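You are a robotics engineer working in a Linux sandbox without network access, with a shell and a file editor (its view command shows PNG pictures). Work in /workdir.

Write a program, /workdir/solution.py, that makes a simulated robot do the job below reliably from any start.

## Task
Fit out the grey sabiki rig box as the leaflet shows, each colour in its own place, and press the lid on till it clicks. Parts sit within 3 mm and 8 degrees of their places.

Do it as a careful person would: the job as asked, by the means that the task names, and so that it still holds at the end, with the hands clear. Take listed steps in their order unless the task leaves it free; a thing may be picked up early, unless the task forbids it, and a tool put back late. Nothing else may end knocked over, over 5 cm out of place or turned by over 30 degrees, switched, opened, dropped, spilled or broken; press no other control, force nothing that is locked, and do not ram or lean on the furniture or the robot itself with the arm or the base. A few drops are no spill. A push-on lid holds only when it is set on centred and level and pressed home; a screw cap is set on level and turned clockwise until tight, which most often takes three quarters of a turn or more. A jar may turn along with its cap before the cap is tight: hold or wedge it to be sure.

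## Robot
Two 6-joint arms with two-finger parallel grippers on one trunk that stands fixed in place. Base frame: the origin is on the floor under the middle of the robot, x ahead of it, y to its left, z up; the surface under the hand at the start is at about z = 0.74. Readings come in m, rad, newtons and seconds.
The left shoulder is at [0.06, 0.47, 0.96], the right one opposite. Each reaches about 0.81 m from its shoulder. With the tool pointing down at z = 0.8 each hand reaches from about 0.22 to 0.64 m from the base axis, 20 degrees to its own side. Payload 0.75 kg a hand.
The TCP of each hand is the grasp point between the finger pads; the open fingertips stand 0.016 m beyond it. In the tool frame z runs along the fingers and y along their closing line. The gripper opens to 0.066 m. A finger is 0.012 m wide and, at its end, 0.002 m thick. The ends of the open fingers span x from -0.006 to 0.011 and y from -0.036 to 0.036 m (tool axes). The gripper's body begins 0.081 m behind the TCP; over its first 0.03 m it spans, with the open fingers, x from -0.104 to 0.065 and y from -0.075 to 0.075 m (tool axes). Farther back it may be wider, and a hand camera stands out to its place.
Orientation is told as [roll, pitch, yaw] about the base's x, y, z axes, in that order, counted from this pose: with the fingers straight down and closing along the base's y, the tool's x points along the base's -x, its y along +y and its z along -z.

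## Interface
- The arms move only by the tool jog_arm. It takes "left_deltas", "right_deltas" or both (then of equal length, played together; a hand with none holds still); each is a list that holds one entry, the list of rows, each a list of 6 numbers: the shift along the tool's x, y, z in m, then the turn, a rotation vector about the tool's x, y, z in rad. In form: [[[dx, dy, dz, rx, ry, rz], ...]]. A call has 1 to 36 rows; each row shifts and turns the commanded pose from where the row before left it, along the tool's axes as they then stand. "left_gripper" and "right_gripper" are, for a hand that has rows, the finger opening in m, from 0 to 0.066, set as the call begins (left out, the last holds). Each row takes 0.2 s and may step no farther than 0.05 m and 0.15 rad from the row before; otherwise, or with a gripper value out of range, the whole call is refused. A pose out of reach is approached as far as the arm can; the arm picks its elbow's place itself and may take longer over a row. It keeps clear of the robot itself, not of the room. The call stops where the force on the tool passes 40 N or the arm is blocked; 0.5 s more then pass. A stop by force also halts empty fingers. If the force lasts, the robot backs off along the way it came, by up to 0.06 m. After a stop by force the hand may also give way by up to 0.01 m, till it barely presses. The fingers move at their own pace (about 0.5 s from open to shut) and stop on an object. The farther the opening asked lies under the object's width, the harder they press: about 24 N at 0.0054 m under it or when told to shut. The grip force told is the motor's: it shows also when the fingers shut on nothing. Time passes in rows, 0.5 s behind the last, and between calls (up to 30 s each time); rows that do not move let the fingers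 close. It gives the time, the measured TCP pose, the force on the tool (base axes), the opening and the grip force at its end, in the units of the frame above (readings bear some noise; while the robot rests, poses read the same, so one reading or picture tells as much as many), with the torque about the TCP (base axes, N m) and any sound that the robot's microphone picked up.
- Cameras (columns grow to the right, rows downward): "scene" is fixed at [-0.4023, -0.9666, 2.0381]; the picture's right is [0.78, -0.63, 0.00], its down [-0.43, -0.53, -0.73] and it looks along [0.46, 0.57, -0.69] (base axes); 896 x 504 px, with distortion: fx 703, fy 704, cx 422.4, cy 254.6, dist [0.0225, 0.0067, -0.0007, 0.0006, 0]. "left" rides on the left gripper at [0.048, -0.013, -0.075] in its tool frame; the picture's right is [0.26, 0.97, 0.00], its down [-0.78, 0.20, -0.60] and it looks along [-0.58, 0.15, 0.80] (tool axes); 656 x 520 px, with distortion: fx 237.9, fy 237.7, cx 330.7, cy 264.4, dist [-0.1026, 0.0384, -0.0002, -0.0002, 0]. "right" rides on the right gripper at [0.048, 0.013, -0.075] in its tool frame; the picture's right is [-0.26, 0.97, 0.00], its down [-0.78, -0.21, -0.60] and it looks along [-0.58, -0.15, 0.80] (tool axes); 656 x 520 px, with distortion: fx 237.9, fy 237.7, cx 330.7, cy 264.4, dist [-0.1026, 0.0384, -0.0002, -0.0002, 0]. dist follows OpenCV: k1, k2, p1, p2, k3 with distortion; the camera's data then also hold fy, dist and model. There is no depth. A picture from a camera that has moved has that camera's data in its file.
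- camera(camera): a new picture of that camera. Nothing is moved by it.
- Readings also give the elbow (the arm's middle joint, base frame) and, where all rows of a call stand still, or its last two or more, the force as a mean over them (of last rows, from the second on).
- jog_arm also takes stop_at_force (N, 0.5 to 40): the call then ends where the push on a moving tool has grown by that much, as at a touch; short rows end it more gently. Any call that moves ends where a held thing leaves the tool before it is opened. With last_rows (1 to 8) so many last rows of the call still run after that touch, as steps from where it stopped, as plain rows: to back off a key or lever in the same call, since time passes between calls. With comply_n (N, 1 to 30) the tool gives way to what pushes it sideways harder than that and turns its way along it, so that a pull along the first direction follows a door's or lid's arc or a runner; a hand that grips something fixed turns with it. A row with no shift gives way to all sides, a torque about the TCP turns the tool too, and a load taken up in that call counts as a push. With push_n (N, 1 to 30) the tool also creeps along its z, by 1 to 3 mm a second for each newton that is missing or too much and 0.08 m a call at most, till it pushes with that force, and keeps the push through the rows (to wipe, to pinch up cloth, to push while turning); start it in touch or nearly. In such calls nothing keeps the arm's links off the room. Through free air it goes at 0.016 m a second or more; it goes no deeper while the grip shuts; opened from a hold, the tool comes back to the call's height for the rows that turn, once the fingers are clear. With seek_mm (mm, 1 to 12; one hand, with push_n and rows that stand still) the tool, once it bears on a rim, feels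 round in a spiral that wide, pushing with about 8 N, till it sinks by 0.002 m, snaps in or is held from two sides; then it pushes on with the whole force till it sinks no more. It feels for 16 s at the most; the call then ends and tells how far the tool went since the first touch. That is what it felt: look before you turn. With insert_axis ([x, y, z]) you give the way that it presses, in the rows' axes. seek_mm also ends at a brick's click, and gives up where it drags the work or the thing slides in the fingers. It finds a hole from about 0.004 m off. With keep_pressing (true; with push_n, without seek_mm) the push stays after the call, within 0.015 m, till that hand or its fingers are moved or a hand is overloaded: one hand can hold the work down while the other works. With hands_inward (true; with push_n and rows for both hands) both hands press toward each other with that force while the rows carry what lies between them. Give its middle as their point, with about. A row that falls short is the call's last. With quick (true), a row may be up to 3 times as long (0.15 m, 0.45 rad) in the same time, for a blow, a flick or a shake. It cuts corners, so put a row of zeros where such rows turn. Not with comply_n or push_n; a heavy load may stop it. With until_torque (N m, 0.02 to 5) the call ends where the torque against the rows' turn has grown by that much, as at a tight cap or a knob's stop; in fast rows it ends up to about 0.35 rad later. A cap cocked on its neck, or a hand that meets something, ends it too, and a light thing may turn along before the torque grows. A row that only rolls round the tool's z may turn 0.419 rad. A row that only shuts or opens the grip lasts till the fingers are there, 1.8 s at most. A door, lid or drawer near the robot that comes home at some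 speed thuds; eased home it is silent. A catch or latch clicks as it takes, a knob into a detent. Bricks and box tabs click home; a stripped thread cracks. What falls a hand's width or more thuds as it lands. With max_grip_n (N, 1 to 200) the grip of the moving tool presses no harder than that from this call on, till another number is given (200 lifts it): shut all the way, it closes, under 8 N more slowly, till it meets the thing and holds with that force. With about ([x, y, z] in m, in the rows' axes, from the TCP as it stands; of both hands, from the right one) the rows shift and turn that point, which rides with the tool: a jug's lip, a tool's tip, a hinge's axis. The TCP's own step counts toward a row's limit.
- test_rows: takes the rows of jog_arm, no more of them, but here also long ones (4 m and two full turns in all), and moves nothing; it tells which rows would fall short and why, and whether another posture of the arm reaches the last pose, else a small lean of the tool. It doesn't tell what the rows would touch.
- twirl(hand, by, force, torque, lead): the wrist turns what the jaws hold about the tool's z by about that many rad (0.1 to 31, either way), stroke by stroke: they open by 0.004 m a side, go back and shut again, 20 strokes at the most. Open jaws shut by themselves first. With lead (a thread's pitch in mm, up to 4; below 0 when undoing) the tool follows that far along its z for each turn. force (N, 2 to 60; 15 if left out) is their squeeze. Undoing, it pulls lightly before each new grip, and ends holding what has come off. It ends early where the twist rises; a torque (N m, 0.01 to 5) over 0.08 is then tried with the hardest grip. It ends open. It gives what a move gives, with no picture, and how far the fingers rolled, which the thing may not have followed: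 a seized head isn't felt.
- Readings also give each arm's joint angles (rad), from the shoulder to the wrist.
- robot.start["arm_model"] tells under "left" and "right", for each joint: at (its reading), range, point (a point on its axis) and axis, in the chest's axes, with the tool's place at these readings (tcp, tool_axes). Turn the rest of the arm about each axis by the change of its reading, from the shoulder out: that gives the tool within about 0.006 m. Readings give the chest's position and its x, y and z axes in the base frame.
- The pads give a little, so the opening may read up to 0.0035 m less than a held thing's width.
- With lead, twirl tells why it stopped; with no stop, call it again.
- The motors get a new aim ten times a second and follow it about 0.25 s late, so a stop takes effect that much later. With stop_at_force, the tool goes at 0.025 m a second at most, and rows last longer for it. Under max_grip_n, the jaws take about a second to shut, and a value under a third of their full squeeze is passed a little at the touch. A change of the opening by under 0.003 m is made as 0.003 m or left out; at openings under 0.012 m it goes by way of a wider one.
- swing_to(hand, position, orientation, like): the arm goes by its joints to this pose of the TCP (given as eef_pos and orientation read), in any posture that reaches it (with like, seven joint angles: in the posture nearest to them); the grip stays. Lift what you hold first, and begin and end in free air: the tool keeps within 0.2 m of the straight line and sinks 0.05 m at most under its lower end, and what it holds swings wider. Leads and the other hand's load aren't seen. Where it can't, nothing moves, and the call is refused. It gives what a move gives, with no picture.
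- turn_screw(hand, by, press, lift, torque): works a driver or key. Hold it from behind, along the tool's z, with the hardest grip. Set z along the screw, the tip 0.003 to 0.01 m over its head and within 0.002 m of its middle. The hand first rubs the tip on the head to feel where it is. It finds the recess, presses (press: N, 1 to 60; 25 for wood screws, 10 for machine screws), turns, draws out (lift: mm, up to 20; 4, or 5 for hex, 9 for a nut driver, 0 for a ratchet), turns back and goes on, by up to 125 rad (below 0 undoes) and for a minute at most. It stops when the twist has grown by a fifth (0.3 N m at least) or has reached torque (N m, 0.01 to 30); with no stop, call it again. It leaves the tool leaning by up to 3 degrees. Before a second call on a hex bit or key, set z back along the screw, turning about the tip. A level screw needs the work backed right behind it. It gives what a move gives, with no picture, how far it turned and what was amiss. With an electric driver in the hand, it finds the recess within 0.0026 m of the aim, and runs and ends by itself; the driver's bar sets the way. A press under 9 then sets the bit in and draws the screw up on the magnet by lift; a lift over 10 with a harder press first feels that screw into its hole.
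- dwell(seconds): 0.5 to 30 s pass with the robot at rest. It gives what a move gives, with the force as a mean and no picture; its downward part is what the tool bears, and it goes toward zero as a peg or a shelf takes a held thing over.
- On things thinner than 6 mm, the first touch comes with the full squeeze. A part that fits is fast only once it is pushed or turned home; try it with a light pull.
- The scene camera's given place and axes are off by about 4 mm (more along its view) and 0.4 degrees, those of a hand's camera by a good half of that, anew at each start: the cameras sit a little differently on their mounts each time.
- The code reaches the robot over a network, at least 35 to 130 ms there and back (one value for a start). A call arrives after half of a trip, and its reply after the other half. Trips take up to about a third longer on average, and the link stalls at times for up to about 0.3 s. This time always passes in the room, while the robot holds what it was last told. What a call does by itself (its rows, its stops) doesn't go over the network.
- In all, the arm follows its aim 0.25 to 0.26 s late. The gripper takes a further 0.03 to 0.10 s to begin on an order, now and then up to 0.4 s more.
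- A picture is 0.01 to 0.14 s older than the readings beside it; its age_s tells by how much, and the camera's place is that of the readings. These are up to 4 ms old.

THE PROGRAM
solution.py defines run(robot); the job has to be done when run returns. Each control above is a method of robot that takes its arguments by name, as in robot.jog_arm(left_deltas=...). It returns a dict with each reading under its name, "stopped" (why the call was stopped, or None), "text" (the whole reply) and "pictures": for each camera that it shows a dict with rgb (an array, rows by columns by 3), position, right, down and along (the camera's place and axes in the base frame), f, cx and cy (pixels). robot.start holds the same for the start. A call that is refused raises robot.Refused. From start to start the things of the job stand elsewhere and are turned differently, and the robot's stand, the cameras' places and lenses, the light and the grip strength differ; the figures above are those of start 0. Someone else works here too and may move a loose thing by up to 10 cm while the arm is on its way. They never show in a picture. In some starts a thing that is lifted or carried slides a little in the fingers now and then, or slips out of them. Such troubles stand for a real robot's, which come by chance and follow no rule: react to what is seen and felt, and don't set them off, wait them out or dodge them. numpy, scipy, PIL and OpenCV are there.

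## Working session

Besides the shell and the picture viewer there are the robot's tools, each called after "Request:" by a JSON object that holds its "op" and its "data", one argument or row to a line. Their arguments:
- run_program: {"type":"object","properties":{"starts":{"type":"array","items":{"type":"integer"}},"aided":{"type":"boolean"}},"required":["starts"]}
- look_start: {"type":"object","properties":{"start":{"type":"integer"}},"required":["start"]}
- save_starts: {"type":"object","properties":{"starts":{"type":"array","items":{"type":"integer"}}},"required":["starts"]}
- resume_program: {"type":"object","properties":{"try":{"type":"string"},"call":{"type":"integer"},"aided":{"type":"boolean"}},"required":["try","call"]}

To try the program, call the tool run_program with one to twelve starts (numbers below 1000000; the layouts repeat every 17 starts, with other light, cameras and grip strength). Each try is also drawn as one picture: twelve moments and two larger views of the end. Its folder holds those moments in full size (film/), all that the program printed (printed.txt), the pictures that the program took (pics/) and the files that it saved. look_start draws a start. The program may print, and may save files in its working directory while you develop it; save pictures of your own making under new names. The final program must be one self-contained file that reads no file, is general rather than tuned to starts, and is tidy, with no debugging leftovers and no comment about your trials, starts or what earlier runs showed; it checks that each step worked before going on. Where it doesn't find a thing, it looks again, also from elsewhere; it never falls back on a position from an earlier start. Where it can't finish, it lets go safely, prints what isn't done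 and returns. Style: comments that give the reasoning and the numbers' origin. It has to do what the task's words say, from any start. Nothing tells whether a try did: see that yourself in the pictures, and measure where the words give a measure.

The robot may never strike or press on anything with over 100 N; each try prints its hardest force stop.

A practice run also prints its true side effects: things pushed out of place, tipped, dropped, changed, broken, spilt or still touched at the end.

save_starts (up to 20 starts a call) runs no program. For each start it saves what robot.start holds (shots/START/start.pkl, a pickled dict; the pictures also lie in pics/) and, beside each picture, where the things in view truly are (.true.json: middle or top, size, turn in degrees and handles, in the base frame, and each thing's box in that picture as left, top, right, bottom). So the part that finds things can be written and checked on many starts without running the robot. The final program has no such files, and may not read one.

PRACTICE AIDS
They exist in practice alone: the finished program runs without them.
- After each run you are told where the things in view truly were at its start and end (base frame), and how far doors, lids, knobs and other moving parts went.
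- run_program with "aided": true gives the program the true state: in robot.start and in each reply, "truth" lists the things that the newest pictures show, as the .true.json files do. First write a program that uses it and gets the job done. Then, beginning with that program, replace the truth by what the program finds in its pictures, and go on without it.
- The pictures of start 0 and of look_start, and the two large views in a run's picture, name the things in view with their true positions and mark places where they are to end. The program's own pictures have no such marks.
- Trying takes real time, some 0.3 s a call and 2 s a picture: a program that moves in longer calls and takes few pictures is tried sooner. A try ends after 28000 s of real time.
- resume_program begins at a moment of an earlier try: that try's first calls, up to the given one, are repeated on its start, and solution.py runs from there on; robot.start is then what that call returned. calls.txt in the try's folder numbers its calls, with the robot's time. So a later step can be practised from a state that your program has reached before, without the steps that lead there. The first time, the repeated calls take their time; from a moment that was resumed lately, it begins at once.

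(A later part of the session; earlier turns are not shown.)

Request:
{"op": "run_program", "data": {
  "starts": [5],
  "aided": true
}}

```text
start 5: the program ran to its end; ended at 33 s after 18 calls; force stops 0; side effects: none; picture: runs/003_start5/film.png
truly, at the start (base frame, m): sinker rack middle [0.34, 0.085, 0.773], turned -90.0 degrees; thinnest pencil sinker middle [0.325, 0.24, 0.783], turned -90.0 degrees; thin pencil sinker middle [0.325, 0.32, 0.783], turned -90.0 degrees; thick pencil sinker middle [0.325, 0.2, 0.783], turned -90.0 degrees; thickest pencil sinker middle [0.325, 0.28, 0.783], turned -90.0 degrees; long divider middle [0.56, -0.24, 0.774], turned -90.0 degrees; short divider middle [0.34, -0.01, 0.775], turned -90.0 degrees; short divider middle [0.34, -0.055, 0.775], turned -90.0 degrees; green bead tube middle [0.58, -0.009, 0.781], turned -176.0 degrees; pink bead tube middle [0.392, -0.046, 0.781], turned -4.0 degrees; snap carton middle [0.353, -0.179, 0.782], turned -116.0 degrees; red rig winder middle [0.465, 0.229, 0.784], turned 0.0 degrees; orange rig winder middle [0.465, 0.331, 0.784], turned 0.0 degrees; yellow rig winder middle [0.465, 0.161, 0.784], turned 0.0 degrees; green rig winder middle [0.465, 0.297, 0.784], turned 0.0 degrees; teal rig winder middle [0.465, 0.365, 0.784], turned 0.0 degrees
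truly, at the end (base frame, m): sinker rack middle [0.34, 0.085, 0.773], turned -90.0 degrees; thinnest pencil sinker middle [0.325, 0.24, 0.783], turned -90.0 degrees; thin pencil sinker middle [0.325, 0.32, 0.783], turned -90.0 degrees; thick pencil sinker middle [0.325, 0.2, 0.783], turned -90.0 degrees; thickest pencil sinker middle [0.325, 0.28, 0.783], turned -90.0 degrees; long divider middle [0.56, -0.24, 0.774], turned -90.0 degrees; short divider middle [0.34, -0.01, 0.775], turned -90.0 degrees; short divider middle [0.34, -0.055, 0.775], turned -90.0 degrees; green bead tube middle [0.58, -0.009, 0.781], turned -176.0 degrees; pink bead tube middle [0.392, -0.046, 0.781], turned -4.0 degrees; snap carton middle [0.353, -0.179, 0.782], turned -116.0 degrees; red rig winder middle [0.465, 0.229, 0.784], turned 0.0 degrees; orange rig winder middle [0.465, 0.331, 0.784], turned 0.0 degrees; yellow rig winder middle [0.465, 0.161, 0.784], turned 0.0 degrees; green rig winder middle [0.465, 0.297, 0.784], turned 0.0 degrees; teal rig winder middle [0.465, 0.365, 0.784], turned 0.0 degrees
5], 'yaw': 0.0, 'tilt': 90, 'foot_top_z': [0.758, 0.811]}, {'name': 'yellow rig winder', 'centre': [0.465, 0.161, 0.784], 'size': [0.053, 0.053, 0.015], 'yaw': 0.0, 'tilt': 90, 'foot_top_z': [0.758, 0.811]}, {'name': 'green rig winder', 'centre': [0.465, 0.297, 0.784], 'size': [0.053, 0.053, 0.015], 'yaw': 0.0, 'tilt': 90, 'foot_top_z': [0.758, 0.811]}, {'name': 'teal rig winder', 'centre': [0.465, 0.365, 0.784], 'size': [0.053, 0.053, 0.015], 'yaw': 0.0, 'tilt': 90, 'foot_top_z': [0.758, 0.811]}]
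right cmd [ 0.4  -0.05  0.92] [0, 0, 0] -> [0.4008, -0.0513, 0.91] [-0.012, 0.016, -0.004] [6.6, 6.0, 0.0] None 3.0 [] 7.94
right cmd [0.45 0.   0.86] [0, 0, 0] -> [0.437, -0.0098, 0.8786] [0.007, 0.0, 0.0] [-1.3, -2.0, -0.3] None 4.5 [] 5.62
right cmd [0.48 0.   0.83] [0, 0, 0] -> [0.439, -0.0106, 0.8756] [0.007, 0.0, 0.0] [-1.2, -1.2, 0.7] None 5.3 [] 3.35
right cmd [ 0.48 -0.07  0.83] [0, 0, 0] -> [0.4398, -0.0834, 0.8616] [-0.01, 0.017, -0.004] [4.0, 4.8, -1.1] None 7.0 [] 7.47
right cmd [0.48 0.05 0.83] [0, 0, 0] -> [0.4414, -0.0124, 0.8759] [0.009, 0.0, 0.004] [-1.5, -1.2, 0.4] None 8.4 [] 5.43
right cmd [ 0.45 -0.02  0.9 ] [0, 0, 0] -> [0.4098, -0.083, 0.9326] [-0.009, 0.016, 0.0] [4.2, 4.5, -0.9] None 10.3 [] 6.73
right cmd [ 0.52 -0.05  0.88] [0, -0.4, 0] -> [0.4763, -0.1124, 0.9114] [-0.005, -0.382, 0.005] [3.6, 3.7, -0.2] None 12.1 [] 7.98
right cmd [ 0.52 -0.05  0.95] [0, -0.4, 0] -> [0.4783, -0.1148, 0.9776] [-0.012, -0.378, 0.005] [1.5, 0.6, -1.6] None 13.7 [] 6.69
right cmd [0.52 0.04 0.95] [0, -0.4, 0] -> [0.4805, -0.0247, 0.9946] [0.011, -0.396, -0.004] [-2.4, -5.6, -1.5] None 15.3 [] 4.61
right cmd [ 0.4  -0.2   0.92] [0, 0, 0] -> [0.3615, -0.2622, 0.9571] [0.006, 0.003, 0.001] [2.5, 1.6, 0.6] None 18.3 [] 8.01
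right cmd [ 0.52 -0.24  0.88] [0, 0, 0] -> [0.4748, -0.3035, 0.9218] [0.014, 0.0, 0.0] [-3.3, -0.7, -1.2] None 20.3 [] 6.89
right cmd [ 0.38 -0.04  0.86] [0, 0, 0] -> [0.3375, -0.1063, 0.9035] [0.009, -0.003, 0.004] [-1.4, -3.2, 0.0] None 23.1 [] 6.62
right cmd [ 0.3  -0.35  0.95] [0, 0, 0] -> [0.2587, -0.4136, 0.9903] [0.017, -0.009, 0.0] [2.0, 1.0, 1.2] None 26.5 [] 9.77
taken
left cmd [0.36 0.28 0.86] [0, 0, 0] -> [0.3637, 0.279, 0.8634] [-0.004, -0.008, 0.005] [0.3, 0.1, 1.2] None 28.8 [] 5.94
left cmd [0.48 0.26 0.87] [0, 0, 0] -> [0.4785, 0.2599, 0.8709] [0.002, -0.004, 0.003] [-3.5, 1.8, 0.2] None 30.8 [] 6.8
left cmd [0.48 0.05 0.85] [0, 0, 0] -> [0.4816, 0.0488, 0.8504] [0.007, -0.002, -0.002] [-4.0, 4.6, -0.6] None 33.4 [] 8.35
```

```bash
cd /workdir; ls -R runs/003_start5 | head -60; cut -c1-400 runs/003_start5/printed.txt | head -40; cat runs/003_start5/calls.txt | cut -c1-200
```

```text
runs/003_start5:
calls.txt
film
film.png
log.pkl
pics
printed.txt
solution.py

runs/003_start5/film:
00_0s.png
01_5s.png
02_5s.png
03_12s.png
04_18s.png
05_18s.png
06_26s.png
07_26s.png
08_27s.png
09_33s.png
10_33s.png
11_33s.png

runs/003_start5/pics:
000_left.json
000_left.png
000_right.json
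000_right.png
000_scene.json
000_scene.png
019_scene.json
019_scene.png
['Refused', 'start']
[{'name': 'sinker rack', 'centre': [0.34, 0.085, 0.773], 'size': [0.092, 0.03, 0.03], 'yaw': -90.0, 'tilt': 0, 'foot_top_z': [0.758, 0.788]}, {'name': 'thinnest pencil sinker', 'centre': [0.325, 0.24, 0.783], 'size': [0.01, 0.01, 0.043], 'yaw': -90.0, 'tilt': 0, 'foot_top_z': [0.761, 0.804]}, {'name': 'thin pencil sinker', 'centre': [0.325, 0.32, 0.783], 'size': [0.012, 0.012, 0.043], 'yaw': -90.0
left cmd [0.35 0.35 1.  ] [0, 0, 0] -> [0.3495, 0.3464, 0.9992] [0.002, 0.005, 0.003] [3.6, -2.8, 1.7] None 1.4 [] 5.6
t: 1.4
left_eef_pos: [0.3495, 0.3464, 0.9992]
left_orientation: [0.002, 0.005, 0.003]
left_force: [3.6, -2.8, 1.7]
left_mean force: [2.59, -1.38, 0.69]
left_moment: [0.04, 0.09, -0.01]
left_finger_gap: 0.066
left_finger_force: 0.0
left_joint angles: [0.403, -0.12, 0.0, 1.915, 0.002, 1.354, 0.405]
left_elbow: [0.081, 0.4609, 1.265]
right_eef_pos: [0.3522, 0.0015, 0.9659]
right_orientation: [-0.017, 0.011, 0.004]
right_force: [1.5, 4.1, 1.1]
right_mean force: [2.57, 3.7, 1.14]
right_moment: [-0.07, 0.0, 0.01]
right_finger_gap: 0.066
right_finger_force: 0.1
right_joint angles: [1.016, 0.838, 0.0, 0.569, 0.002, 1.756, 1.011]
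right_elbow: [0.1988, -0.2471, 1.116]
left joints allow a turn about the tool's z of: [3.316, -2.618]
chest position: [0.0001, -0.0, 0.9599]
chest axes: [[1.0, 0.0, 0.0], [0.0, 1.0, 0.0], [0.0, 0.0, 1.0]]
dict_keys(['stopped', 'text', 't', 'left_eef_pos', 'left_orientation', 'left_force', 'left_mean force', 'left_moment', 'left_finger_gap', 'left_finger_force', 'left_joint angles', 'left_elbow', 'right_eef_pos', 'right_orientation', 'right_force', 'right_mean force', 'right_moment', 'right_finger_gap', 'right_finger_force', 'right_joint angles', 'right_elbow', "left joints allow a turn about the to
[{'name': 'sinker rack', 'centre': [0.34, 0.085, 0.773], 'size': [0.092, 0.03, 0.03], 'yaw': -90.0, 'tilt': 0, 'foot_top_z': [0.758, 0.788]}, {'name': 'thinnest pencil sinker', 'centre': [0.325, 0.24, 0.783], 'size': [0.01, 0.01, 0.043], 'yaw': -90.0, 'tilt': 0, 'foot_top_z': [0.761, 0.804]}, {'name': 'thin pencil sinker', 'centre': [0.325, 0.32, 0.783], 'size': [0.012, 0.012, 0.043], 'yaw': -90.0
right cmd [ 0.4  -0.05  0.92] [0, 0, 0] -> [0.4008, -0.0513, 0.91] [-0.012, 0.016, -0.004] [6.6, 6.0, 0.0] None 3.0 [] 7.94
right cmd [0.45 0.   0.86] [0, 0, 0] -> [0.437, -0.0098, 0.8786] [0.007, 0.0, 0.0] [-1.3, -2.0, -0.3] None 4.5 [] 5.62
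right cmd [0.48 0.   0.83] [0, 0, 0] -> [0.439, -0.0106, 0.8756] [0.007, 0.0, 0.0] [-1.2, -1.2, 0.7] None 5.3 [] 3.35
right cmd [ 0.48 -0.07  0.83] [0, 0, 0] -> [0.4398, -0.0834, 0.8616] [-0.01, 0.017, -0.004] [4.0, 4.8, -1.1] None 7.0 [] 7.47
right cmd [0.48 0.05 0.83] [0, 0, 0] -> [0.4414, -0.0124, 0.8759] [0.009, 0.0, 0.004] [-1.5, -1.2, 0.4] None 8.4 [] 5.43
right cmd [ 0.45 -0.02  0.9 ] [0, 0, 0] -> [0.4098, -0.083, 0.9326] [-0.009, 0.016, 0.0] [4.2, 4.5, -0.9] None 10.3 [] 6.73
right cmd [ 0.52 -0.05  0.88] [0, -0.4, 0] -> [0.4763, -0.1124, 0.9114] [-0.005, -0.382, 0.005] [3.6, 3.7, -0.2] None 12.1 [] 7.98
right cmd [ 0.52 -0.05  0.95] [0, -0.4, 0] -> [0.4783, -0.1148, 0.9776] [-0.012, -0.378, 0.005] [1.5, 0.6, -1.6] None 13.7 [] 6.69
right cmd [0.52 0.04 0.95] [0, -0.4, 0] -> [0.4805, -0.0247, 0.9946] [0.011, -0.396, -0.004] [-2.4, -5.6, -1.5] None 15.3 [] 4.61
right cmd [ 0.4  -0.2   0.92] [0, 0, 0] -> [0.3615, -0.2622, 0.9571] [0.006, 0.003, 0.001] [2.5, 1.6, 0.6] None 18.3 [] 8.01
right cmd [ 0.52 -0.24  0.88] [0, 0, 0] -> [0.4748, -0.3035, 0.9218] [0.014, 0.0, 0.0] [-3.3, -0.7, -1.2] None 20.3 [] 6.89
right cmd [ 0.38 -0.04  0.86] [0, 0, 0] -> [0.3375, -0.1063, 0.9035] [0.009, -0.003, 0.004] [-1.4, -3.2, 0.0] None 23.1 [] 6.62
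right cmd [ 0.3  -0.35  0.95] [0, 0, 0] -> [0.2587, -0.4136, 0.9903] [0.017, -0.009, 0.0] [2.0, 1.0, 1.2] None 26.5 [] 9.77
1 1.4 s jog_arm
2 3.0 s jog_arm
3 4.5 s jog_arm
4 5.3 s jog_arm
5 7.0 s jog_arm
6 8.4 s jog_arm
7 10.3 s jog_arm
8 12.1 s jog_arm
9 13.7 s jog_arm
10 15.3 s jog_arm
11 18.3 s jog_arm
12 20.3 s jog_arm
13 23.1 s jog_arm
14 26.5 s jog_arm
15 26.6 s camera
16 28.8 s jog_arm
17 30.8 s jog_arm
18 33.4 s jog_arm
```

View /workdir/runs/003_start5/film.png

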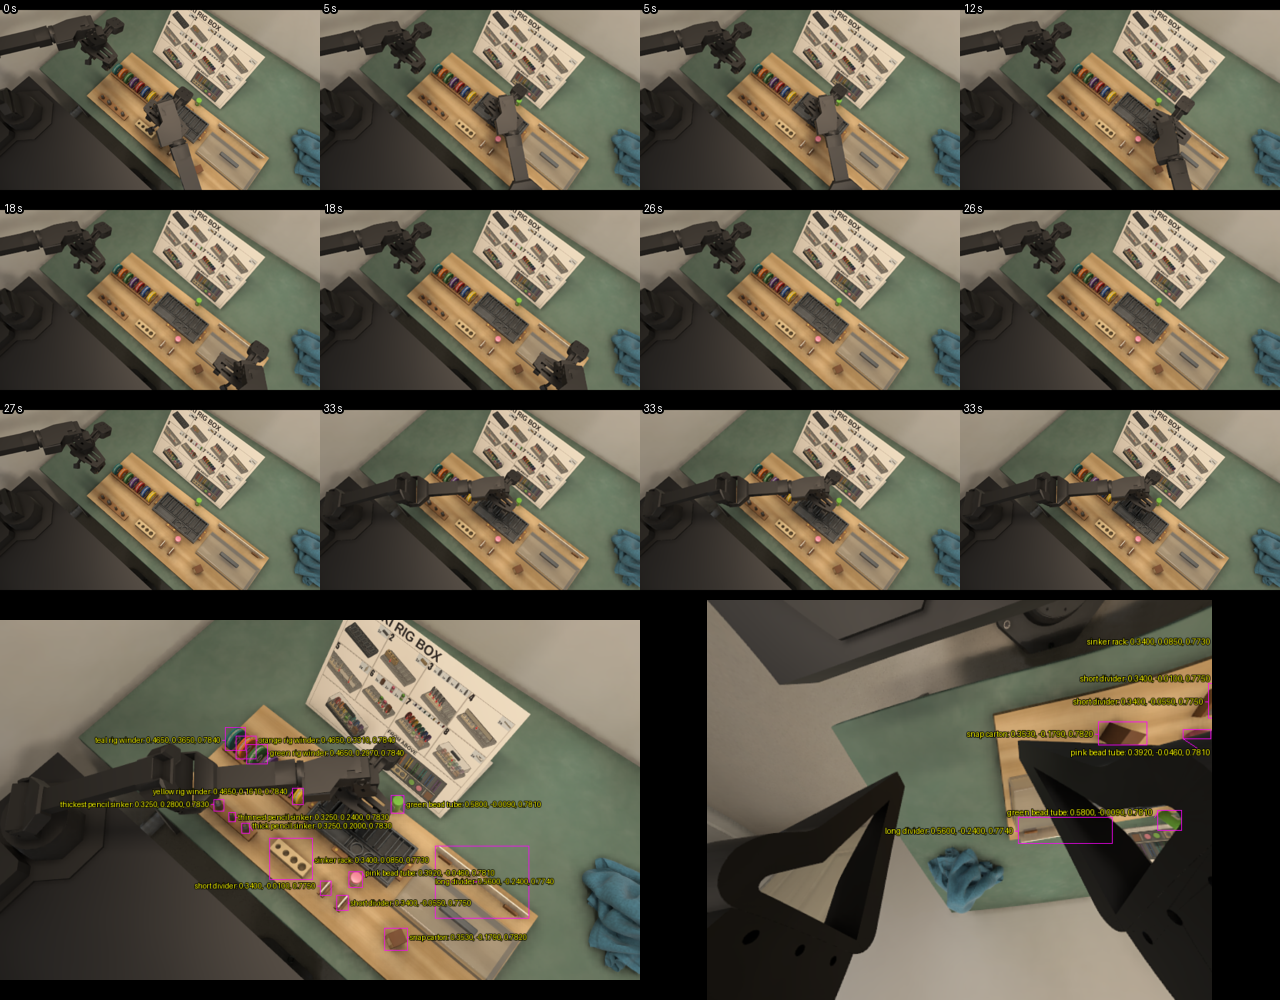

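```bash
cd /workdir; cat > tmp/explib.py <<'E'
import numpy as np, pickle, time
from scipy.spatial.transform import Rotation as Rot
R0=np.diag([-1.,1,-1])
def rpy(o): return Rot.from_euler('xyz',o).as_matrix()@R0
LOG=[]
class Arm:
    def __init__(s,robot,h):
        s.r=robot;s.h=h;s.p=np.array(robot.start[h+'_eef_pos']);s.R=rpy(robot.start[h+'_orientation'])
        s.sh=np.array([0.06,0.47 if h=='left' else -0.47,0.96])
    def go(s,p,o,step=0.04,pic=True,hold=1,**kw):
        R=rpy(o);p=np.array(p,float)
        d=np.linalg.norm(p-0.2*R[:,2]-s.sh)
        if d>0.602: print('unreachable',p,o,d); return
        rv=Rot.from_matrix(s.R.T@R).as_rotvec()
        n=int(max(1,np.ceil(np.linalg.norm(p-s.p)/step),np.ceil(np.linalg.norm(rv)/0.14)))
        rows=[];Rc=s.R
        for i in range(n):
            rows.append(list(Rc.T@(p-s.p)/n)+list(rv/n));Rc=Rc@Rot.from_rotvec(rv/n).as_matrix()
        rows+=[[0]*6]*hold
        t=time.time()
        r=s.r.jog_arm(**{s.h+'_deltas':[rows]},**kw)
        s.p,s.R=p,R
        t1=time.time()
        if pic: r['pictures']=s.r.camera(camera=s.h)['pictures']
        r['cmd']=(s.h,p,R)
        print(s.h,'cmd',p,o,'->',np.round((r[s.h+'_eef_pos']-p)*1000,1),r[s.h+'_orientation'],r[s.h+'_force'],r['stopped'],r['t'],round(t1-t,2),round(time.time()-t1,2))
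        LOG.append(r)
        return r
E
cat tmp/explib.py > solution.py; cat >> solution.py <<'E'
def run(robot):
    L,R=Arm(robot,'left'),Arm(robot,'right')
    print(robot.test_rows(left_deltas=[[[0,0,0.01,0,0,0]]])['text'])
    R.go([0.40,-0.12,0.92],[0,0,0])
    R.go([0.45,-0.05,0.85],[0,0,0])
    R.go([0.50,-0.05,0.84],[0,-0.3,0])
    R.go([0.47,-0.02,0.84],[0.3,0,0])
    R.go([0.45,0.0,0.84],[0.35,0,1.0])
    R.go([0.47,-0.03,0.83],[0.3,0,1.57])
    R.go([0.47,-0.05,0.9],[0,-0.2,0])
    R.go([0.54,-0.05,0.88],[0,-0.6,0])
    R.go([0.40,-0.2,0.92],[0,0,0])
    R.go([0.50,-0.24,0.90],[0,0,0])
    R.go([0.57,-0.22,0.87],[0,0,0])
    R.go([0.37,-0.04,0.85],[0,0,0])
    R.go([0.34,-0.03,0.84],[0,0,1.0])
    R.go([0.30,-0.35,0.95],[0,0,0],pic=False)
    L.go([0.36,0.28,0.86],[0,0,0])
    L.go([0.33,0.26,0.85],[0,0,-1.0])
    L.go([0.48,0.26,0.86],[0,0,0])
    L.go([0.48,0.18,0.85],[0,0,-1.2])
    L.go([0.48,0.08,0.84],[0,0,0])
    L.go([0.47,0.03,0.83],[-0.3,0,-1.57])
    L.go([0.50,0.04,0.83],[0,-0.3,0])
    L.go([0.36,0.08,0.84],[0,0,0])
    L.go([0.56,0.1,0.93],[0,-0.6,0])
    pickle.dump(LOG,open('log.pkl','wb'))
E
```

```text
(no output)
```

Request:
{"op": "run_program", "data": {
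  "starts": [5,2,13,16]
}}

```text
start 5: the program ran to its end; ended at 40 s after 40 calls; force stops 0; side effects: none; picture: runs/004_start5/film.png
truly, at the start (base frame, m): sinker rack middle [0.34, 0.085, 0.773], turned -90.0 degrees; thinnest pencil sinker middle [0.325, 0.24, 0.783], turned -90.0 degrees; thin pencil sinker middle [0.325, 0.32, 0.783], turned -90.0 degrees; thick pencil sinker middle [0.325, 0.2, 0.783], turned -90.0 degrees; thickest pencil sinker middle [0.325, 0.28, 0.783], turned -90.0 degrees; long divider middle [0.56, -0.24, 0.774], turned -90.0 degrees; short divider middle [0.34, -0.01, 0.775], turned -90.0 degrees; short divider middle [0.34, -0.055, 0.775], turned -90.0 degrees; green bead tube middle [0.58, -0.009, 0.781], turned -176.0 degrees; pink bead tube middle [0.392, -0.046, 0.781], turned -4.0 degrees; snap carton middle [0.353, -0.179, 0.782], turned -116.0 degrees; red rig winder middle [0.465, 0.229, 0.784], turned 0.0 degrees; orange rig winder middle [0.465, 0.331, 0.784], turned 0.0 degrees; yellow rig winder middle [0.465, 0.161, 0.784], turned 0.0 degrees; green rig winder middle [0.465, 0.297, 0.784], turned 0.0 degrees; teal rig winder middle [0.465, 0.365, 0.784], turned 0.0 degrees
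truly, at the end (base frame, m): sinker rack middle [0.34, 0.085, 0.773], turned -90.0 degrees; thinnest pencil sinker middle [0.325, 0.24, 0.783], turned -90.0 degrees; thin pencil sinker middle [0.325, 0.32, 0.783], turned -90.0 degrees; thick pencil sinker middle [0.325, 0.2, 0.783], turned -90.0 degrees; thickest pencil sinker middle [0.325, 0.28, 0.783], turned -90.0 degrees; long divider middle [0.56, -0.24, 0.774], turned -90.0 degrees; short divider middle [0.34, -0.01, 0.775], turned -90.0 degrees; short divider middle [0.34, -0.055, 0.775], turned -90.0 degrees; green bead tube middle [0.58, -0.009, 0.781], turned -176.0 degrees; pink bead tube middle [0.392, -0.046, 0.781], turned -4.0 degrees; snap carton middle [0.353, -0.179, 0.782], turned -116.0 degrees; red rig winder middle [0.465, 0.229, 0.784], turned 0.0 degrees; yellow rig winder middle [0.465, 0.161, 0.784], turned 0.0 degrees; teal rig winder middle [0.465, 0.365, 0.784], turned 0.0 degrees; blue rig winder middle [0.465, 0.195, 0.784], turned 0.0 degrees; purple rig winder middle [0.465, 0.263, 0.784], turned 0.0 degrees
, -0.002] [3.9, 3.2, -0.3] None 1.8 4.41 1.78
right cmd [ 0.45 -0.05  0.85] [0, 0, 0] -> [ 1.8 -0.6  3.9] [0.003, 0.002, 0.005] [-4.6, -5.3, -0.2] None 3.3 3.73 2.47
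right cmd [ 0.5  -0.05  0.84] [0, -0.3, 0] -> [ 1.4  0.2 -2.9] [0.0, -0.288, -0.002] [1.5, 4.2, -0.4] None 4.8 4.1 3.05
right cmd [ 0.47 -0.02  0.84] [0.3, 0, 0] -> [-2.5  0.8 -9.3] [0.29, 0.01, 0.002] [2.8, 4.0, -1.7] None 6.5 4.83 3.46
unreachable [0.45 0.   0.84] [0.35, 0, 1.0] 0.6264915410285894
unreachable [ 0.47 -0.03  0.83] [0.3, 0, 1.57] 0.6460235157480831
right cmd [ 0.47 -0.05  0.9 ] [0, -0.2, 0] -> [ -1.7  -2.5 -14.8] [-0.014, -0.178, 0.002] [0.5, 0.7, -2.1] None 8.1 4.07 2.23
right cmd [ 0.54 -0.05  0.88] [0, -0.6, 0] -> [2.3 1.7 8.6] [0.019, -0.604, -0.012] [-0.4, -0.2, 1.8] None 9.6 4.47 2.75
right cmd [ 0.4  -0.2   0.92] [0, 0, 0] -> [ 0.2 -0.1 -4.4] [0.002, 0.007, -0.005] [2.4, 3.6, -0.7] None 11.7 6.46 2.76
right cmd [ 0.5  -0.24  0.9 ] [0, 0, 0] -> [-3.6  0.3  2.6] [0.012, 0.0, -0.007] [-3.6, -1.2, -1.4] None 13.2 3.89 2.03
right cmd [ 0.57 -0.22  0.87] [0, 0, 0] -> [-0.6  2.3  2.1] [0.012, 0.002, -0.005] [-6.4, -3.3, -0.7] None 14.6 4.52 2.4
right cmd [ 0.37 -0.04  0.85] [0, 0, 0] -> [-4.2 -0.6 -3.9] [-0.005, 0.007, 0.003] [-0.6, -1.3, -1.0] None 17.0 8.07 2.79
right cmd [ 0.34 -0.03  0.84] [0, 0, 1.0] -> [ 1.2 -1.1 -7.6] [0.0, 0.012, 0.997] [2.7, 4.0, -1.3] None 19.5 7.2 2.46
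right cmd [ 0.3  -0.35  0.95] [0, 0, 0] -> [-0.9  3.5 -2. ] [0.014, -0.005, 0.001] [2.5, 1.5, -0.1] None 22.2 7.58 0.0
left cmd [0.36 0.28 0.86] [0, 0, 0] -> [ 4.6 -2.3  5.1] [-0.005, -0.011, 0.004] [0.8, 0.3, 2.2] None 24.0 6.93 2.49
left cmd [0.33 0.26 0.85] [0, 0, -1.0] -> [ 1.9 -0.8 -0.5] [0.004, 0.007, -0.993] [1.9, -1.1, 0.5] None 26.6 7.07 2.88
left cmd [0.48 0.26 0.86] [0, 0, 0] -> [-0.8 -0.5  1.1] [-0.003, -0.002, -0.001] [-4.3, 2.5, 0.3] None 29.1 7.34 3.39
left cmd [0.48 0.18 0.85] [0, 0, -1.2] -> [0.1 1.5 1. ] [-0.002, 0.005, -1.195] [-4.2, 1.7, -0.2] None 31.8 8.22 2.36
left cmd [0.48 0.08 0.84] [0, 0, 0] -> [2.7 1.8 0.8] [0.003, 0.0, -0.005] [-4.2, 3.4, -0.6] None 34.5 9.04 4.25
unreachable [0.47 0.03 0.83] [-0.3, 0, -1.57] 0.6460235157480831
left cmd [0.5  0.04 0.83] [0, -0.3, 0] -> [2.1 0.5 0.5] [0.009, -0.298, -0.007] [0.3, -0.8, 0.4] None 36.2 7.77 2.81
left cmd [0.36 0.08 0.84] [0, 0, 0] -> [  2.5   2.9 -10.4] [0.026, 0.005, 0.004] [3.9, -4.3, -2.2] None 37.9 7.69 2.34
left cmd [0.56 0.1  0.93] [0, -0.6, 0] -> [-0.6  2.6  0.1] [0.009, -0.59, 0.0] [-2.4, 3.6, 0.0] None 40.0 9.08 3.91

start 2: the program ran to its end; ended at 40 s after 40 calls; force stops 0; side effects: none; picture: runs/004_start2/film.png
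truly, at the start (base frame, m): sinker rack middle [0.328, 0.04, 0.773], turned -24.0 degrees; thinnest pencil sinker middle [0.325, 0.24, 0.783], turned -90.0 degrees; thin pencil sinker middle [0.325, 0.32, 0.783], turned -90.0 degrees; thick pencil sinker middle [0.325, 0.2, 0.783], turned -90.0 degrees; thickest pencil sinker middle [0.325, 0.28, 0.783], turned -90.0 degrees; long divider middle [0.56, -0.24, 0.774], turned -90.0 degrees; short divider middle [0.34, -0.01, 0.775], turned -90.0 degrees; short divider middle [0.34, -0.055, 0.775], turned -90.0 degrees; green bead tube middle [0.32, -0.171, 0.781], turned 0.0 degrees; pink bead tube middle [0.573, 0.06, 0.781], turned 85.0 degrees; snap carton middle [0.368, -0.157, 0.782], turned 12.0 degrees; red rig winder middle [0.465, 0.229, 0.784], turned 0.0 degrees; orange rig winder middle [0.465, 0.331, 0.784], turned 0.0 degrees; yellow rig winder middle [0.465, 0.161, 0.784], turned 0.0 degrees; green rig winder middle [0.465, 0.297, 0.784], turned 0.0 degrees; teal rig winder middle [0.465, 0.365, 0.784], turned 0.0 degrees
truly, at the end (base frame, m): sinker rack middle [0.328, 0.04, 0.773], turned -24.0 degrees; thinnest pencil sinker middle [0.325, 0.24, 0.783], turned -90.0 degrees; thin pencil sinker middle [0.325, 0.32, 0.783], turned -90.0 degrees; thick pencil sinker middle [0.325, 0.2, 0.783], turned -90.0 degrees; thickest pencil sinker middle [0.325, 0.28, 0.783], turned -90.0 degrees; long divider middle [0.56, -0.24, 0.774], turned -90.0 degrees; short divider middle [0.34, -0.01, 0.775], turned -90.0 degrees; short divider middle [0.34, -0.055, 0.775], turned -90.0 degrees; green bead tube middle [0.32, -0.171, 0.781], turned 0.0 degrees; pink bead tube middle [0.573, 0.06, 0.781],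 turned 85.0 degrees; snap carton middle [0.368, -0.157, 0.782], turned 12.0 degrees; red rig winder middle [0.465, 0.229, 0.784], turned 0.0 degrees; orange rig winder middle [0.465, 0.331, 0.784], turned 0.0 degrees; yellow rig winder middle [0.465, 0.161, 0.784], turned 0.0 degrees; green rig winder middle [0.465, 0.297, 0.784], turned 0.0 degrees; teal rig winder middle [0.465, 0.365, 0.784], turned 0.0 degrees
3, -0.002] [0.8, 0.8, 0.1] None 1.6 3.43 1.86
right cmd [ 0.45 -0.05  0.85] [0, 0, 0] -> [ 0.5 -1.7  1.3] [0.0, 0.004, 0.002] [-3.2, -3.5, 0.7] None 3.1 4.83 2.62
right cmd [ 0.5  -0.05  0.84] [0, -0.3, 0] -> [ 1.1 -0.9 -0.6] [-0.002, -0.288, -0.002] [1.3, 2.0, 0.0] None 4.6 3.84 2.62
right cmd [ 0.47 -0.02  0.84] [0.3, 0, 0] -> [-0.1  0.9 -2.3] [0.297, 0.007, 0.0] [-1.6, -3.0, 0.0] None 6.4 4.42 3.28
unreachable [0.45 0.   0.84] [0.35, 0, 1.0] 0.6264915410285894
unreachable [ 0.47 -0.03  0.83] [0.3, 0, 1.57] 0.6460235157480831
right cmd [ 0.47 -0.05  0.9 ] [0, -0.2, 0] -> [ -1.   -2.  -16.6] [-0.017, -0.176, 0.005] [-0.4, 0.7, -1.9] None 7.9 3.96 2.29
right cmd [ 0.54 -0.05  0.88] [0, -0.6, 0] -> [ 1.6 -0.3  5.8] [0.011, -0.597, -0.012] [-0.1, 0.4, 1.7] None 9.5 5.45 2.24
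right cmd [ 0.4  -0.2   0.92] [0, 0, 0] -> [ 0.8  2.3 -6.4] [0.0, 0.005, -0.004] [3.2, 2.4, -0.4] None 11.6 5.32 2.41
right cmd [ 0.5  -0.24  0.9 ] [0, 0, 0] -> [-0.7  1.2 -0.5] [0.01, 0.0, -0.002] [-3.6, -1.4, 0.0] None 13.2 4.69 2.1
right cmd [ 0.57 -0.22  0.87] [0, 0, 0] -> [-0.4  4.8  1.8] [0.01, 0.002, -0.002] [-6.1, -2.4, -1.5] None 14.7 3.83 2.38
right cmd [ 0.37 -0.04  0.85] [0, 0, 0] -> [-4.   0.1 -4.8] [-0.011, 0.009, 0.007] [-1.6, -1.8, 0.2] None 17.0 7.12 3.44
right cmd [ 0.34 -0.03  0.84] [0, 0, 1.0] -> [  0.4  -1.7 -11.1] [-0.002, 0.018, 0.997] [3.0, 4.5, -1.3] None 19.5 7.29 2.45
right cmd [ 0.3  -0.35  0.95] [0, 0, 0] -> [ 0.   2.3 -3.1] [0.011, -0.002, 0.005] [1.9, 1.2, -0.5] None 22.2 7.71 0.0
left cmd [0.36 0.28 0.86] [0, 0, 0] -> [2.2 0.  4.6] [-0.004, -0.009, 0.0] [0.0, -0.1, 1.6] None 23.8 7.09 2.68
left cmd [0.33 0.26 0.85] [0, 0, -1.0] -> [ 1.9 -0.5 -0.8] [0.003, -0.002, -0.995] [1.5, -1.1, -0.9] None 26.4 7.09 2.89
left cmd [0.48 0.26 0.86] [0, 0, 0] -> [-0.7  1.7  1.5] [0.0, 0.0, -0.003] [-1.7, 1.5, 0.2] None 28.9 8.11 3.17
left cmd [0.48 0.18 0.85] [0, 0, -1.2] -> [-0.2  0.6  2.5] [0.004, 0.002, -1.196] [-2.7, 1.6, 0.4] None 31.6 8.78 2.41
left cmd [0.48 0.08 0.84] [0, 0, 0] -> [1.6 0.8 0.4] [0.001, -0.002, -0.005] [-4.0, 3.5, 0.2] None 34.3 11.06 4.12
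unreachable [0.47 0.03 0.83] [-0.3, 0, -1.57] 0.6460235157480831
left cmd [0.5  0.04 0.83] [0, -0.3, 0] -> [1.4 0.5 2.3] [0.007, -0.297, -0.002] [-0.3, 0.6, 1.1] None 35.8 5.92 3.29
left cmd [0.36 0.08 0.84] [0, 0, 0] -> [ 1.6  2.8 -8.8] [0.021, 0.005, 0.002] [3.2, -3.7, -1.8] None 37.6 7.51 3.0
left cmd [0.56 0.1  0.93] [0, -0.6, 0] -> [-2.4  0.2  0.2] [0.005, -0.592, 0.002] [-2.9, 2.3, -0.6] None 39.7 9.9 2.99

start 13: the program ran to its end; ended at 39 s after 40 calls; force stops 0; side effects: none; picture: runs/004_start13/film.png
truly, at the start (base frame, m): sinker rack middle [0.34, 0.085, 0.773], turned -90.0 degrees; thinnest pencil sinker middle [0.325, 0.24, 0.783], turned -90.0 degrees; thin pencil sinker middle [0.325, 0.32, 0.783], turned -90.0 degrees; thick pencil sinker middle [0.325, 0.2, 0.783], turned -90.0 degrees; thickest pencil sinker middle [0.325, 0.28, 0.783], turned -90.0 degrees; long divider middle [0.56, -0.24, 0.774], turned -90.0 degrees; short divider middle [0.34, -0.01, 0.775], turned -90.0 degrees; short divider middle [0.34, -0.055, 0.775], turned -90.0 degrees; green bead tube middle [0.364, -0.159, 0.781], turned 25.0 degrees; pink bead tube middle [0.388, 0.063, 0.781], turned -6.0 degrees; snap carton middle [0.365, -0.268, 0.782], turned 59.0 degrees; red rig winder middle [0.465, 0.229, 0.784], turned 0.0 degrees; orange rig winder middle [0.465, 0.331, 0.784], turned 0.0 degrees; yellow rig winder middle [0.465, 0.161, 0.784], turned 0.0 degrees; green rig winder middle [0.465, 0.297, 0.784], turned 0.0 degrees; teal rig winder middle [0.465, 0.365, 0.784], turned 0.0 degrees
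truly, at the end (base frame, m): sinker rack middle [0.34, 0.085, 0.773], turned -90.0 degrees; thinnest pencil sinker middle [0.325, 0.24, 0.783], turned -90.0 degrees; thin pencil sinker middle [0.325, 0.32, 0.783], turned -90.0 degrees; thick pencil sinker middle [0.325, 0.2, 0.783], turned -90.0 degrees; thickest pencil sinker middle [0.325, 0.28, 0.783], turned -90.0 degrees; long divider middle [0.56, -0.24, 0.774], turned -90.0 degrees; short divider middle [0.34, -0.01, 0.775], turned -90.0 degrees; short divider middle [0.34, -0.055, 0.775], turned -90.0 degrees; green bead tube middle [0.364, -0.159, 0.781], turned 25.0 degrees; pink bead tube middle [0.388, 0.063, 0.781], turned -6.0 degrees; snap carton middle [0.365, -0.268, 0.782], turned 59.0 degrees; red rig winder middle [0.465, 0.229, 0.784], turned 0.0 degrees; orange rig winder middle [0.465, 0.331, 0.784], turned 0.0 degrees; yellow rig winder middle [0.465, 0.161, 0.784], turned 0.0 degrees; green rig winder middle [0.465, 0.297, 0.784], turned 0.0 degrees; teal rig winder middle [0.465, 0.365, 0.784], turned 0.0 degrees
] [-0.007, 0.012, -0.003] [4.1, 3.8, -0.8] None 1.8 4.65 1.88
right cmd [ 0.45 -0.05  0.85] [0, 0, 0] -> [ 1.  -0.6  3.9] [0.005, 0.002, 0.0] [-3.9, -3.7, 0.7] None 3.2 4.23 2.38
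right cmd [ 0.5  -0.05  0.84] [0, -0.3, 0] -> [1.7 1.2 4.7] [0.01, -0.295, -0.009] [1.3, 1.6, 0.4] None 4.7 4.01 2.61
right cmd [ 0.47 -0.02  0.84] [0.3, 0, 0] -> [-0.9  2.  -1.2] [0.3, 0.003, 0.002] [1.7, 2.2, 0.5] None 6.3 5.05 3.69
unreachable [0.45 0.   0.84] [0.35, 0, 1.0] 0.6264915410285894
unreachable [ 0.47 -0.03  0.83] [0.3, 0, 1.57] 0.6460235157480831
right cmd [ 0.47 -0.05  0.9 ] [0, -0.2, 0] -> [ -2.6  -1.2 -13. ] [-0.014, -0.179, 0.005] [0.1, -0.1, -2.0] None 7.8 4.69 2.07
right cmd [ 0.54 -0.05  0.88] [0, -0.6, 0] -> [0.2 1.5 8.2] [0.014, -0.597, -0.011] [0.3, -0.4, 1.6] None 9.3 4.89 2.23
right cmd [ 0.4  -0.2   0.92] [0, 0, 0] -> [ 0.   2.2 -4.8] [0.0, 0.01, -0.003] [3.8, 2.3, -1.3] None 11.3 5.31 3.1
right cmd [ 0.5  -0.24  0.9 ] [0, 0, 0] -> [-1.5 -0.4  1.5] [0.009, 0.005, -0.007] [-3.4, -1.9, 0.4] None 12.8 4.18 2.07
right cmd [ 0.57 -0.22  0.87] [0, 0, 0] -> [-0.2  2.2  4.2] [0.014, -0.002, -0.003] [-1.8, 0.2, 0.5] None 14.1 4.3 1.97
right cmd [ 0.37 -0.04  0.85] [0, 0, 0] -> [-2.   1.2  0.4] [0.0, 0.002, 0.005] [-2.6, -3.6, -0.6] None 16.3 7.79 1.84
right cmd [ 0.34 -0.03  0.84] [0, 0, 1.0] -> [ 1.1 -0.8 -6.2] [0.0, 0.007, 0.991] [2.9, 3.4, -1.4] None 18.8 8.11 2.03
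right cmd [ 0.3  -0.35  0.95] [0, 0, 0] -> [ 0.2  1.7 -0.3] [0.007, -0.002, 0.004] [1.7, 1.4, -0.3] None 21.4 8.29 0.0
left cmd [0.36 0.28 0.86] [0, 0, 0] -> [ 3.5 -0.8  5.4] [-0.005, -0.009, 0.0] [0.0, -0.1, 2.0] None 23.2 7.35 2.03
left cmd [0.33 0.26 0.85] [0, 0, -1.0] -> [ 2.   0.3 -0.8] [0.003, 0.002, -0.995] [2.4, -0.8, -0.4] None 25.7 6.4 2.49
left cmd [0.48 0.26 0.86] [0, 0, 0] -> [-1.3  0.5  1.8] [0.002, -0.007, -0.007] [-3.7, 0.6, 0.0] None 28.1 6.66 4.69
left cmd [0.48 0.18 0.85] [0, 0, -1.2] -> [-0.7  1.7  2. ] [0.004, 0.0, -1.194] [-3.8, 2.7, -0.1] None 30.8 7.5 2.36
left cmd [0.48 0.08 0.84] [0, 0, 0] -> [1.3 1.9 0.6] [0.004, 0.0, 0.002] [-4.0, 2.9, 0.5] None 33.4 7.54 3.59
unreachable [0.47 0.03 0.83] [-0.3, 0, -1.57] 0.6460235157480831
left cmd [0.5  0.04 0.83] [0, -0.3, 0] -> [ 1.7 -0.1  3.1] [0.0, -0.3, -0.004] [-0.6, 1.2, 0.4] None 34.9 6.25 2.68
left cmd [0.36 0.08 0.84] [0, 0, 0] -> [  1.8   1.9 -10.4] [0.024, 0.003, 0.0] [3.3, -4.6, -1.9] None 36.5 7.31 2.44
left cmd [0.56 0.1  0.93] [0, -0.6, 0] -> [-0.6  2.5  1.5] [0.007, -0.595, -0.002] [-2.0, 2.0, 1.0] None 38.8 9.53 3.63

start 16: the program ran to its end; ended at 39 s after 40 calls; force stops 0; side effects: none; picture: runs/004_start16/film.png
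truly, at the start (base frame, m): sinker rack middle [0.34, 0.085, 0.773], turned -90.0 degrees; thinnest pencil sinker middle [0.325, 0.24, 0.783], turned -90.0 degrees; thin pencil sinker middle [0.325, 0.32, 0.783], turned -90.0 degrees; thick pencil sinker middle [0.325, 0.2, 0.783], turned -90.0 degrees; thickest pencil sinker middle [0.325, 0.28, 0.783], turned -90.0 degrees; long divider middle [0.56, -0.24, 0.774], turned -90.0 degrees; short divider middle [0.34, -0.01, 0.775], turned -90.0 degrees; short divider middle [0.34, -0.055, 0.775], turned -90.0 degrees; green bead tube middle [0.615, -0.144, 0.751], turned 100.0 degrees; pink bead tube middle [0.358, -0.108, 0.781], turned 129.0 degrees; snap carton middle [0.356, -0.222, 0.782], turned -123.0 degrees; red rig winder middle [0.465, 0.229, 0.784], turned 0.0 degrees; orange rig winder middle [0.465, 0.331, 0.784], turned 0.0 degrees; yellow rig winder middle [0.465, 0.161, 0.784], turned 0.0 degrees; green rig winder middle [0.465, 0.297, 0.784], turned 0.0 degrees; teal rig winder middle [0.465, 0.365, 0.784], turned 0.0 degrees
truly, at the end (base frame, m): sinker rack middle [0.34, 0.085, 0.773], turned -90.0 degrees; thinnest pencil sinker middle [0.325, 0.24, 0.783], turned -90.0 degrees; thin pencil sinker middle [0.325, 0.32, 0.783], turned -90.0 degrees; thick pencil sinker middle [0.325, 0.2, 0.783], turned -90.0 degrees; thickest pencil sinker middle [0.325, 0.28, 0.783], turned -90.0 degrees; long divider middle [0.56, -0.24, 0.774], turned -90.0 degrees; short divider middle [0.34, -0.01, 0.775], turned -90.0 degrees; short divider middle [0.34, -0.055, 0.775], turned -90.0 degrees; green bead tube middle [0.615, -0.144, 0.751], turned 100.0 degrees; pink bead tube middle [0.358, -0.108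, 0.781], turned 129.0 degrees; snap carton middle [0.356, -0.222, 0.782], turned -123.0 degrees; red rig winder middle [0.465, 0.229, 0.784], turned 0.0 degrees; orange rig winder middle [0.465, 0.331, 0.784], turned 0.0 degrees; yellow rig winder middle [0.465, 0.161, 0.784], turned 0.0 degrees; teal rig winder middle [0.465, 0.365, 0.784], turned 0.0 degrees; blue rig winder middle [0.465, 0.195, 0.784], turned 0.0 degrees
.9, 3.1, 0.1] None 1.8 2.93 1.61
right cmd [ 0.45 -0.05  0.85] [0, 0, 0] -> [ 1.3 -0.6  3.2] [0.004, 0.002, 0.003] [-4.6, -4.3, -1.0] None 3.2 4.15 2.41
right cmd [ 0.5  -0.05  0.84] [0, -0.3, 0] -> [-0.1 -1.1 -8.8] [-0.005, -0.286, -0.004] [4.0, 4.7, -1.2] None 4.8 4.14 2.98
right cmd [ 0.47 -0.02  0.84] [0.3, 0, 0] -> [ -1.9  -0.9 -11.4] [0.286, 0.014, -0.003] [1.7, 2.1, -1.9] None 6.4 5.01 3.28
unreachable [0.45 0.   0.84] [0.35, 0, 1.0] 0.6264915410285894
unreachable [ 0.47 -0.03  0.83] [0.3, 0, 1.57] 0.6460235157480831
right cmd [ 0.47 -0.05  0.9 ] [0, -0.2, 0] -> [ -2.6  -1.8 -16.8] [-0.019, -0.176, 0.002] [1.5, 0.6, -1.9] None 7.9 4.29 2.44
right cmd [ 0.54 -0.05  0.88] [0, -0.6, 0] -> [1.7 0.3 7.2] [0.012, -0.603, -0.014] [0.6, 1.0, 0.1] None 9.4 4.38 2.55
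right cmd [ 0.4  -0.2   0.92] [0, 0, 0] -> [ 1.3  2.  -5.8] [-0.002, 0.005, -0.003] [3.2, 3.3, -1.1] None 11.5 5.94 2.26
right cmd [ 0.5  -0.24  0.9 ] [0, 0, 0] -> [-1.9 -1.6  1.6] [0.007, 0.0, -0.005] [-4.6, -2.0, 1.4] None 12.9 3.9 2.01
right cmd [ 0.57 -0.22  0.87] [0, 0, 0] -> [-2.6  1.3  1.9] [0.007, 0.002, -0.003] [-4.9, -2.6, -0.6] None 14.2 3.85 2.18
right cmd [ 0.37 -0.04  0.85] [0, 0, 0] -> [-4.3 -0.5 -5.3] [-0.013, 0.009, 0.005] [-1.4, -1.5, 0.0] None 16.5 6.69 3.01
right cmd [ 0.34 -0.03  0.84] [0, 0, 1.0] -> [  0.6  -1.7 -10.6] [-0.004, 0.016, 0.993] [2.5, 5.2, -1.1] None 19.0 6.6 2.26
right cmd [ 0.3  -0.35  0.95] [0, 0, 0] -> [ 0.7  1.8 -1.2] [0.009, 0.004, 0.005] [2.2, 1.3, 0.0] None 21.7 7.73 0.0
left cmd [0.36 0.28 0.86] [0, 0, 0] -> [ 1.5 -2.8  4.3] [-0.002, -0.005, -0.005] [0.4, 0.0, 0.5] None 23.7 6.49 2.18
left cmd [0.33 0.26 0.85] [0, 0, -1.0] -> [ 1.6 -0.8 -1.1] [0.0, 0.004, -0.991] [0.9, -1.2, 0.0] None 26.2 8.33 2.11
left cmd [0.48 0.26 0.86] [0, 0, 0] -> [-0.6 -0.3  0.6] [-0.001, 0.002, -0.009] [-3.6, 1.4, -0.2] None 28.6 7.15 3.3
left cmd [0.48 0.18 0.85] [0, 0, -1.2] -> [-1.  -0.2  1.4] [-0.002, -0.002, -1.196] [-2.8, 1.4, 0.7] None 31.3 8.3 2.29
left cmd [0.48 0.08 0.84] [0, 0, 0] -> [1.3 0.3 1.3] [0.005, 0.004, -0.003] [-4.9, 4.4, 0.1] None 34.0 8.37 2.79
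unreachable [0.47 0.03 0.83] [-0.3, 0, -1.57] 0.6460235157480831
left cmd [0.5  0.04 0.83] [0, -0.3, 0] -> [-0.8  0.5  1.1] [0.004, -0.289, -0.007] [-3.9, 3.6, 1.2] None 35.5 5.91 3.3
left cmd [0.36 0.08 0.84] [0, 0, 0] -> [  0.6   2.7 -10.5] [0.019, 0.007, 0.0] [2.3, -3.7, -1.3] None 37.1 6.92 2.66
left cmd [0.56 0.1  0.93] [0, -0.6, 0] -> [-1.2  1.6 -0.2] [0.004, -0.587, 0.0] [-3.5, 3.2, 0.5] None 39.2 7.82 3.87
```

```bash
cd /workdir; ls runs; cat runs/*start16/printed.txt
```

```text
002_start1
003_start5
004_start13
004_start16
004_start2
004_start5
every row is in reach
right cmd [ 0.4  -0.12  0.92] [0, 0, 0] -> [ 0.5  0.1 -4.8] [-0.007, 0.011, -0.002] [3.9, 3.1, 0.1] None 1.8 2.93 1.61
right cmd [ 0.45 -0.05  0.85] [0, 0, 0] -> [ 1.3 -0.6  3.2] [0.004, 0.002, 0.003] [-4.6, -4.3, -1.0] None 3.2 4.15 2.41
right cmd [ 0.5  -0.05  0.84] [0, -0.3, 0] -> [-0.1 -1.1 -8.8] [-0.005, -0.286, -0.004] [4.0, 4.7, -1.2] None 4.8 4.14 2.98
right cmd [ 0.47 -0.02  0.84] [0.3, 0, 0] -> [ -1.9  -0.9 -11.4] [0.286, 0.014, -0.003] [1.7, 2.1, -1.9] None 6.4 5.01 3.28
unreachable [0.45 0.   0.84] [0.35, 0, 1.0] 0.6264915410285894
unreachable [ 0.47 -0.03  0.83] [0.3, 0, 1.57] 0.6460235157480831
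right cmd [ 0.47 -0.05  0.9 ] [0, -0.2, 0] -> [ -2.6  -1.8 -16.8] [-0.019, -0.176, 0.002] [1.5, 0.6, -1.9] None 7.9 4.29 2.44
right cmd [ 0.54 -0.05  0.88] [0, -0.6, 0] -> [1.7 0.3 7.2] [0.012, -0.603, -0.014] [0.6, 1.0, 0.1] None 9.4 4.38 2.55
right cmd [ 0.4  -0.2   0.92] [0, 0, 0] -> [ 1.3  2.  -5.8] [-0.002, 0.005, -0.003] [3.2, 3.3, -1.1] None 11.5 5.94 2.26
right cmd [ 0.5  -0.24  0.9 ] [0, 0, 0] -> [-1.9 -1.6  1.6] [0.007, 0.0, -0.005] [-4.6, -2.0, 1.4] None 12.9 3.9 2.01
right cmd [ 0.57 -0.22  0.87] [0, 0, 0] -> [-2.6  1.3  1.9] [0.007, 0.002, -0.003] [-4.9, -2.6, -0.6] None 14.2 3.85 2.18
right cmd [ 0.37 -0.04  0.85] [0, 0, 0] -> [-4.3 -0.5 -5.3] [-0.013, 0.009, 0.005] [-1.4, -1.5, 0.0] None 16.5 6.69 3.01
right cmd [ 0.34 -0.03  0.84] [0, 0, 1.0] -> [  0.6  -1.7 -10.6] [-0.004, 0.016, 0.993] [2.5, 5.2, -1.1] None 19.0 6.6 2.26
right cmd [ 0.3  -0.35  0.95] [0, 0, 0] -> [ 0.7  1.8 -1.2] [0.009, 0.004, 0.005] [2.2, 1.3, 0.0] None 21.7 7.73 0.0
left cmd [0.36 0.28 0.86] [0, 0, 0] -> [ 1.5 -2.8  4.3] [-0.002, -0.005, -0.005] [0.4, 0.0, 0.5] None 23.7 6.49 2.18
left cmd [0.33 0.26 0.85] [0, 0, -1.0] -> [ 1.6 -0.8 -1.1] [0.0, 0.004, -0.991] [0.9, -1.2, 0.0] None 26.2 8.33 2.11
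left cmd [0.48 0.26 0.86] [0, 0, 0] -> [-0.6 -0.3  0.6] [-0.001, 0.002, -0.009] [-3.6, 1.4, -0.2] None 28.6 7.15 3.3
left cmd [0.48 0.18 0.85] [0, 0, -1.2] -> [-1.  -0.2  1.4] [-0.002, -0.002, -1.196] [-2.8, 1.4, 0.7] None 31.3 8.3 2.29
left cmd [0.48 0.08 0.84] [0, 0, 0] -> [1.3 0.3 1.3] [0.005, 0.004, -0.003] [-4.9, 4.4, 0.1] None 34.0 8.37 2.79
unreachable [0.47 0.03 0.83] [-0.3, 0, -1.57] 0.6460235157480831
left cmd [0.5  0.04 0.83] [0, -0.3, 0] -> [-0.8  0.5  1.1] [0.004, -0.289, -0.007] [-3.9, 3.6, 1.2] None 35.5 5.91 3.3
left cmd [0.36 0.08 0.84] [0, 0, 0] -> [  0.6   2.7 -10.5] [0.019, 0.007, 0.0] [2.3, -3.7, -1.3] None 37.1 6.92 2.66
left cmd [0.56 0.1  0.93] [0, -0.6, 0] -> [-1.2  1.6 -0.2] [0.004, -0.587, 0.0] [-3.5, 3.2, 0.5] None 39.2 7.82 3.87
```

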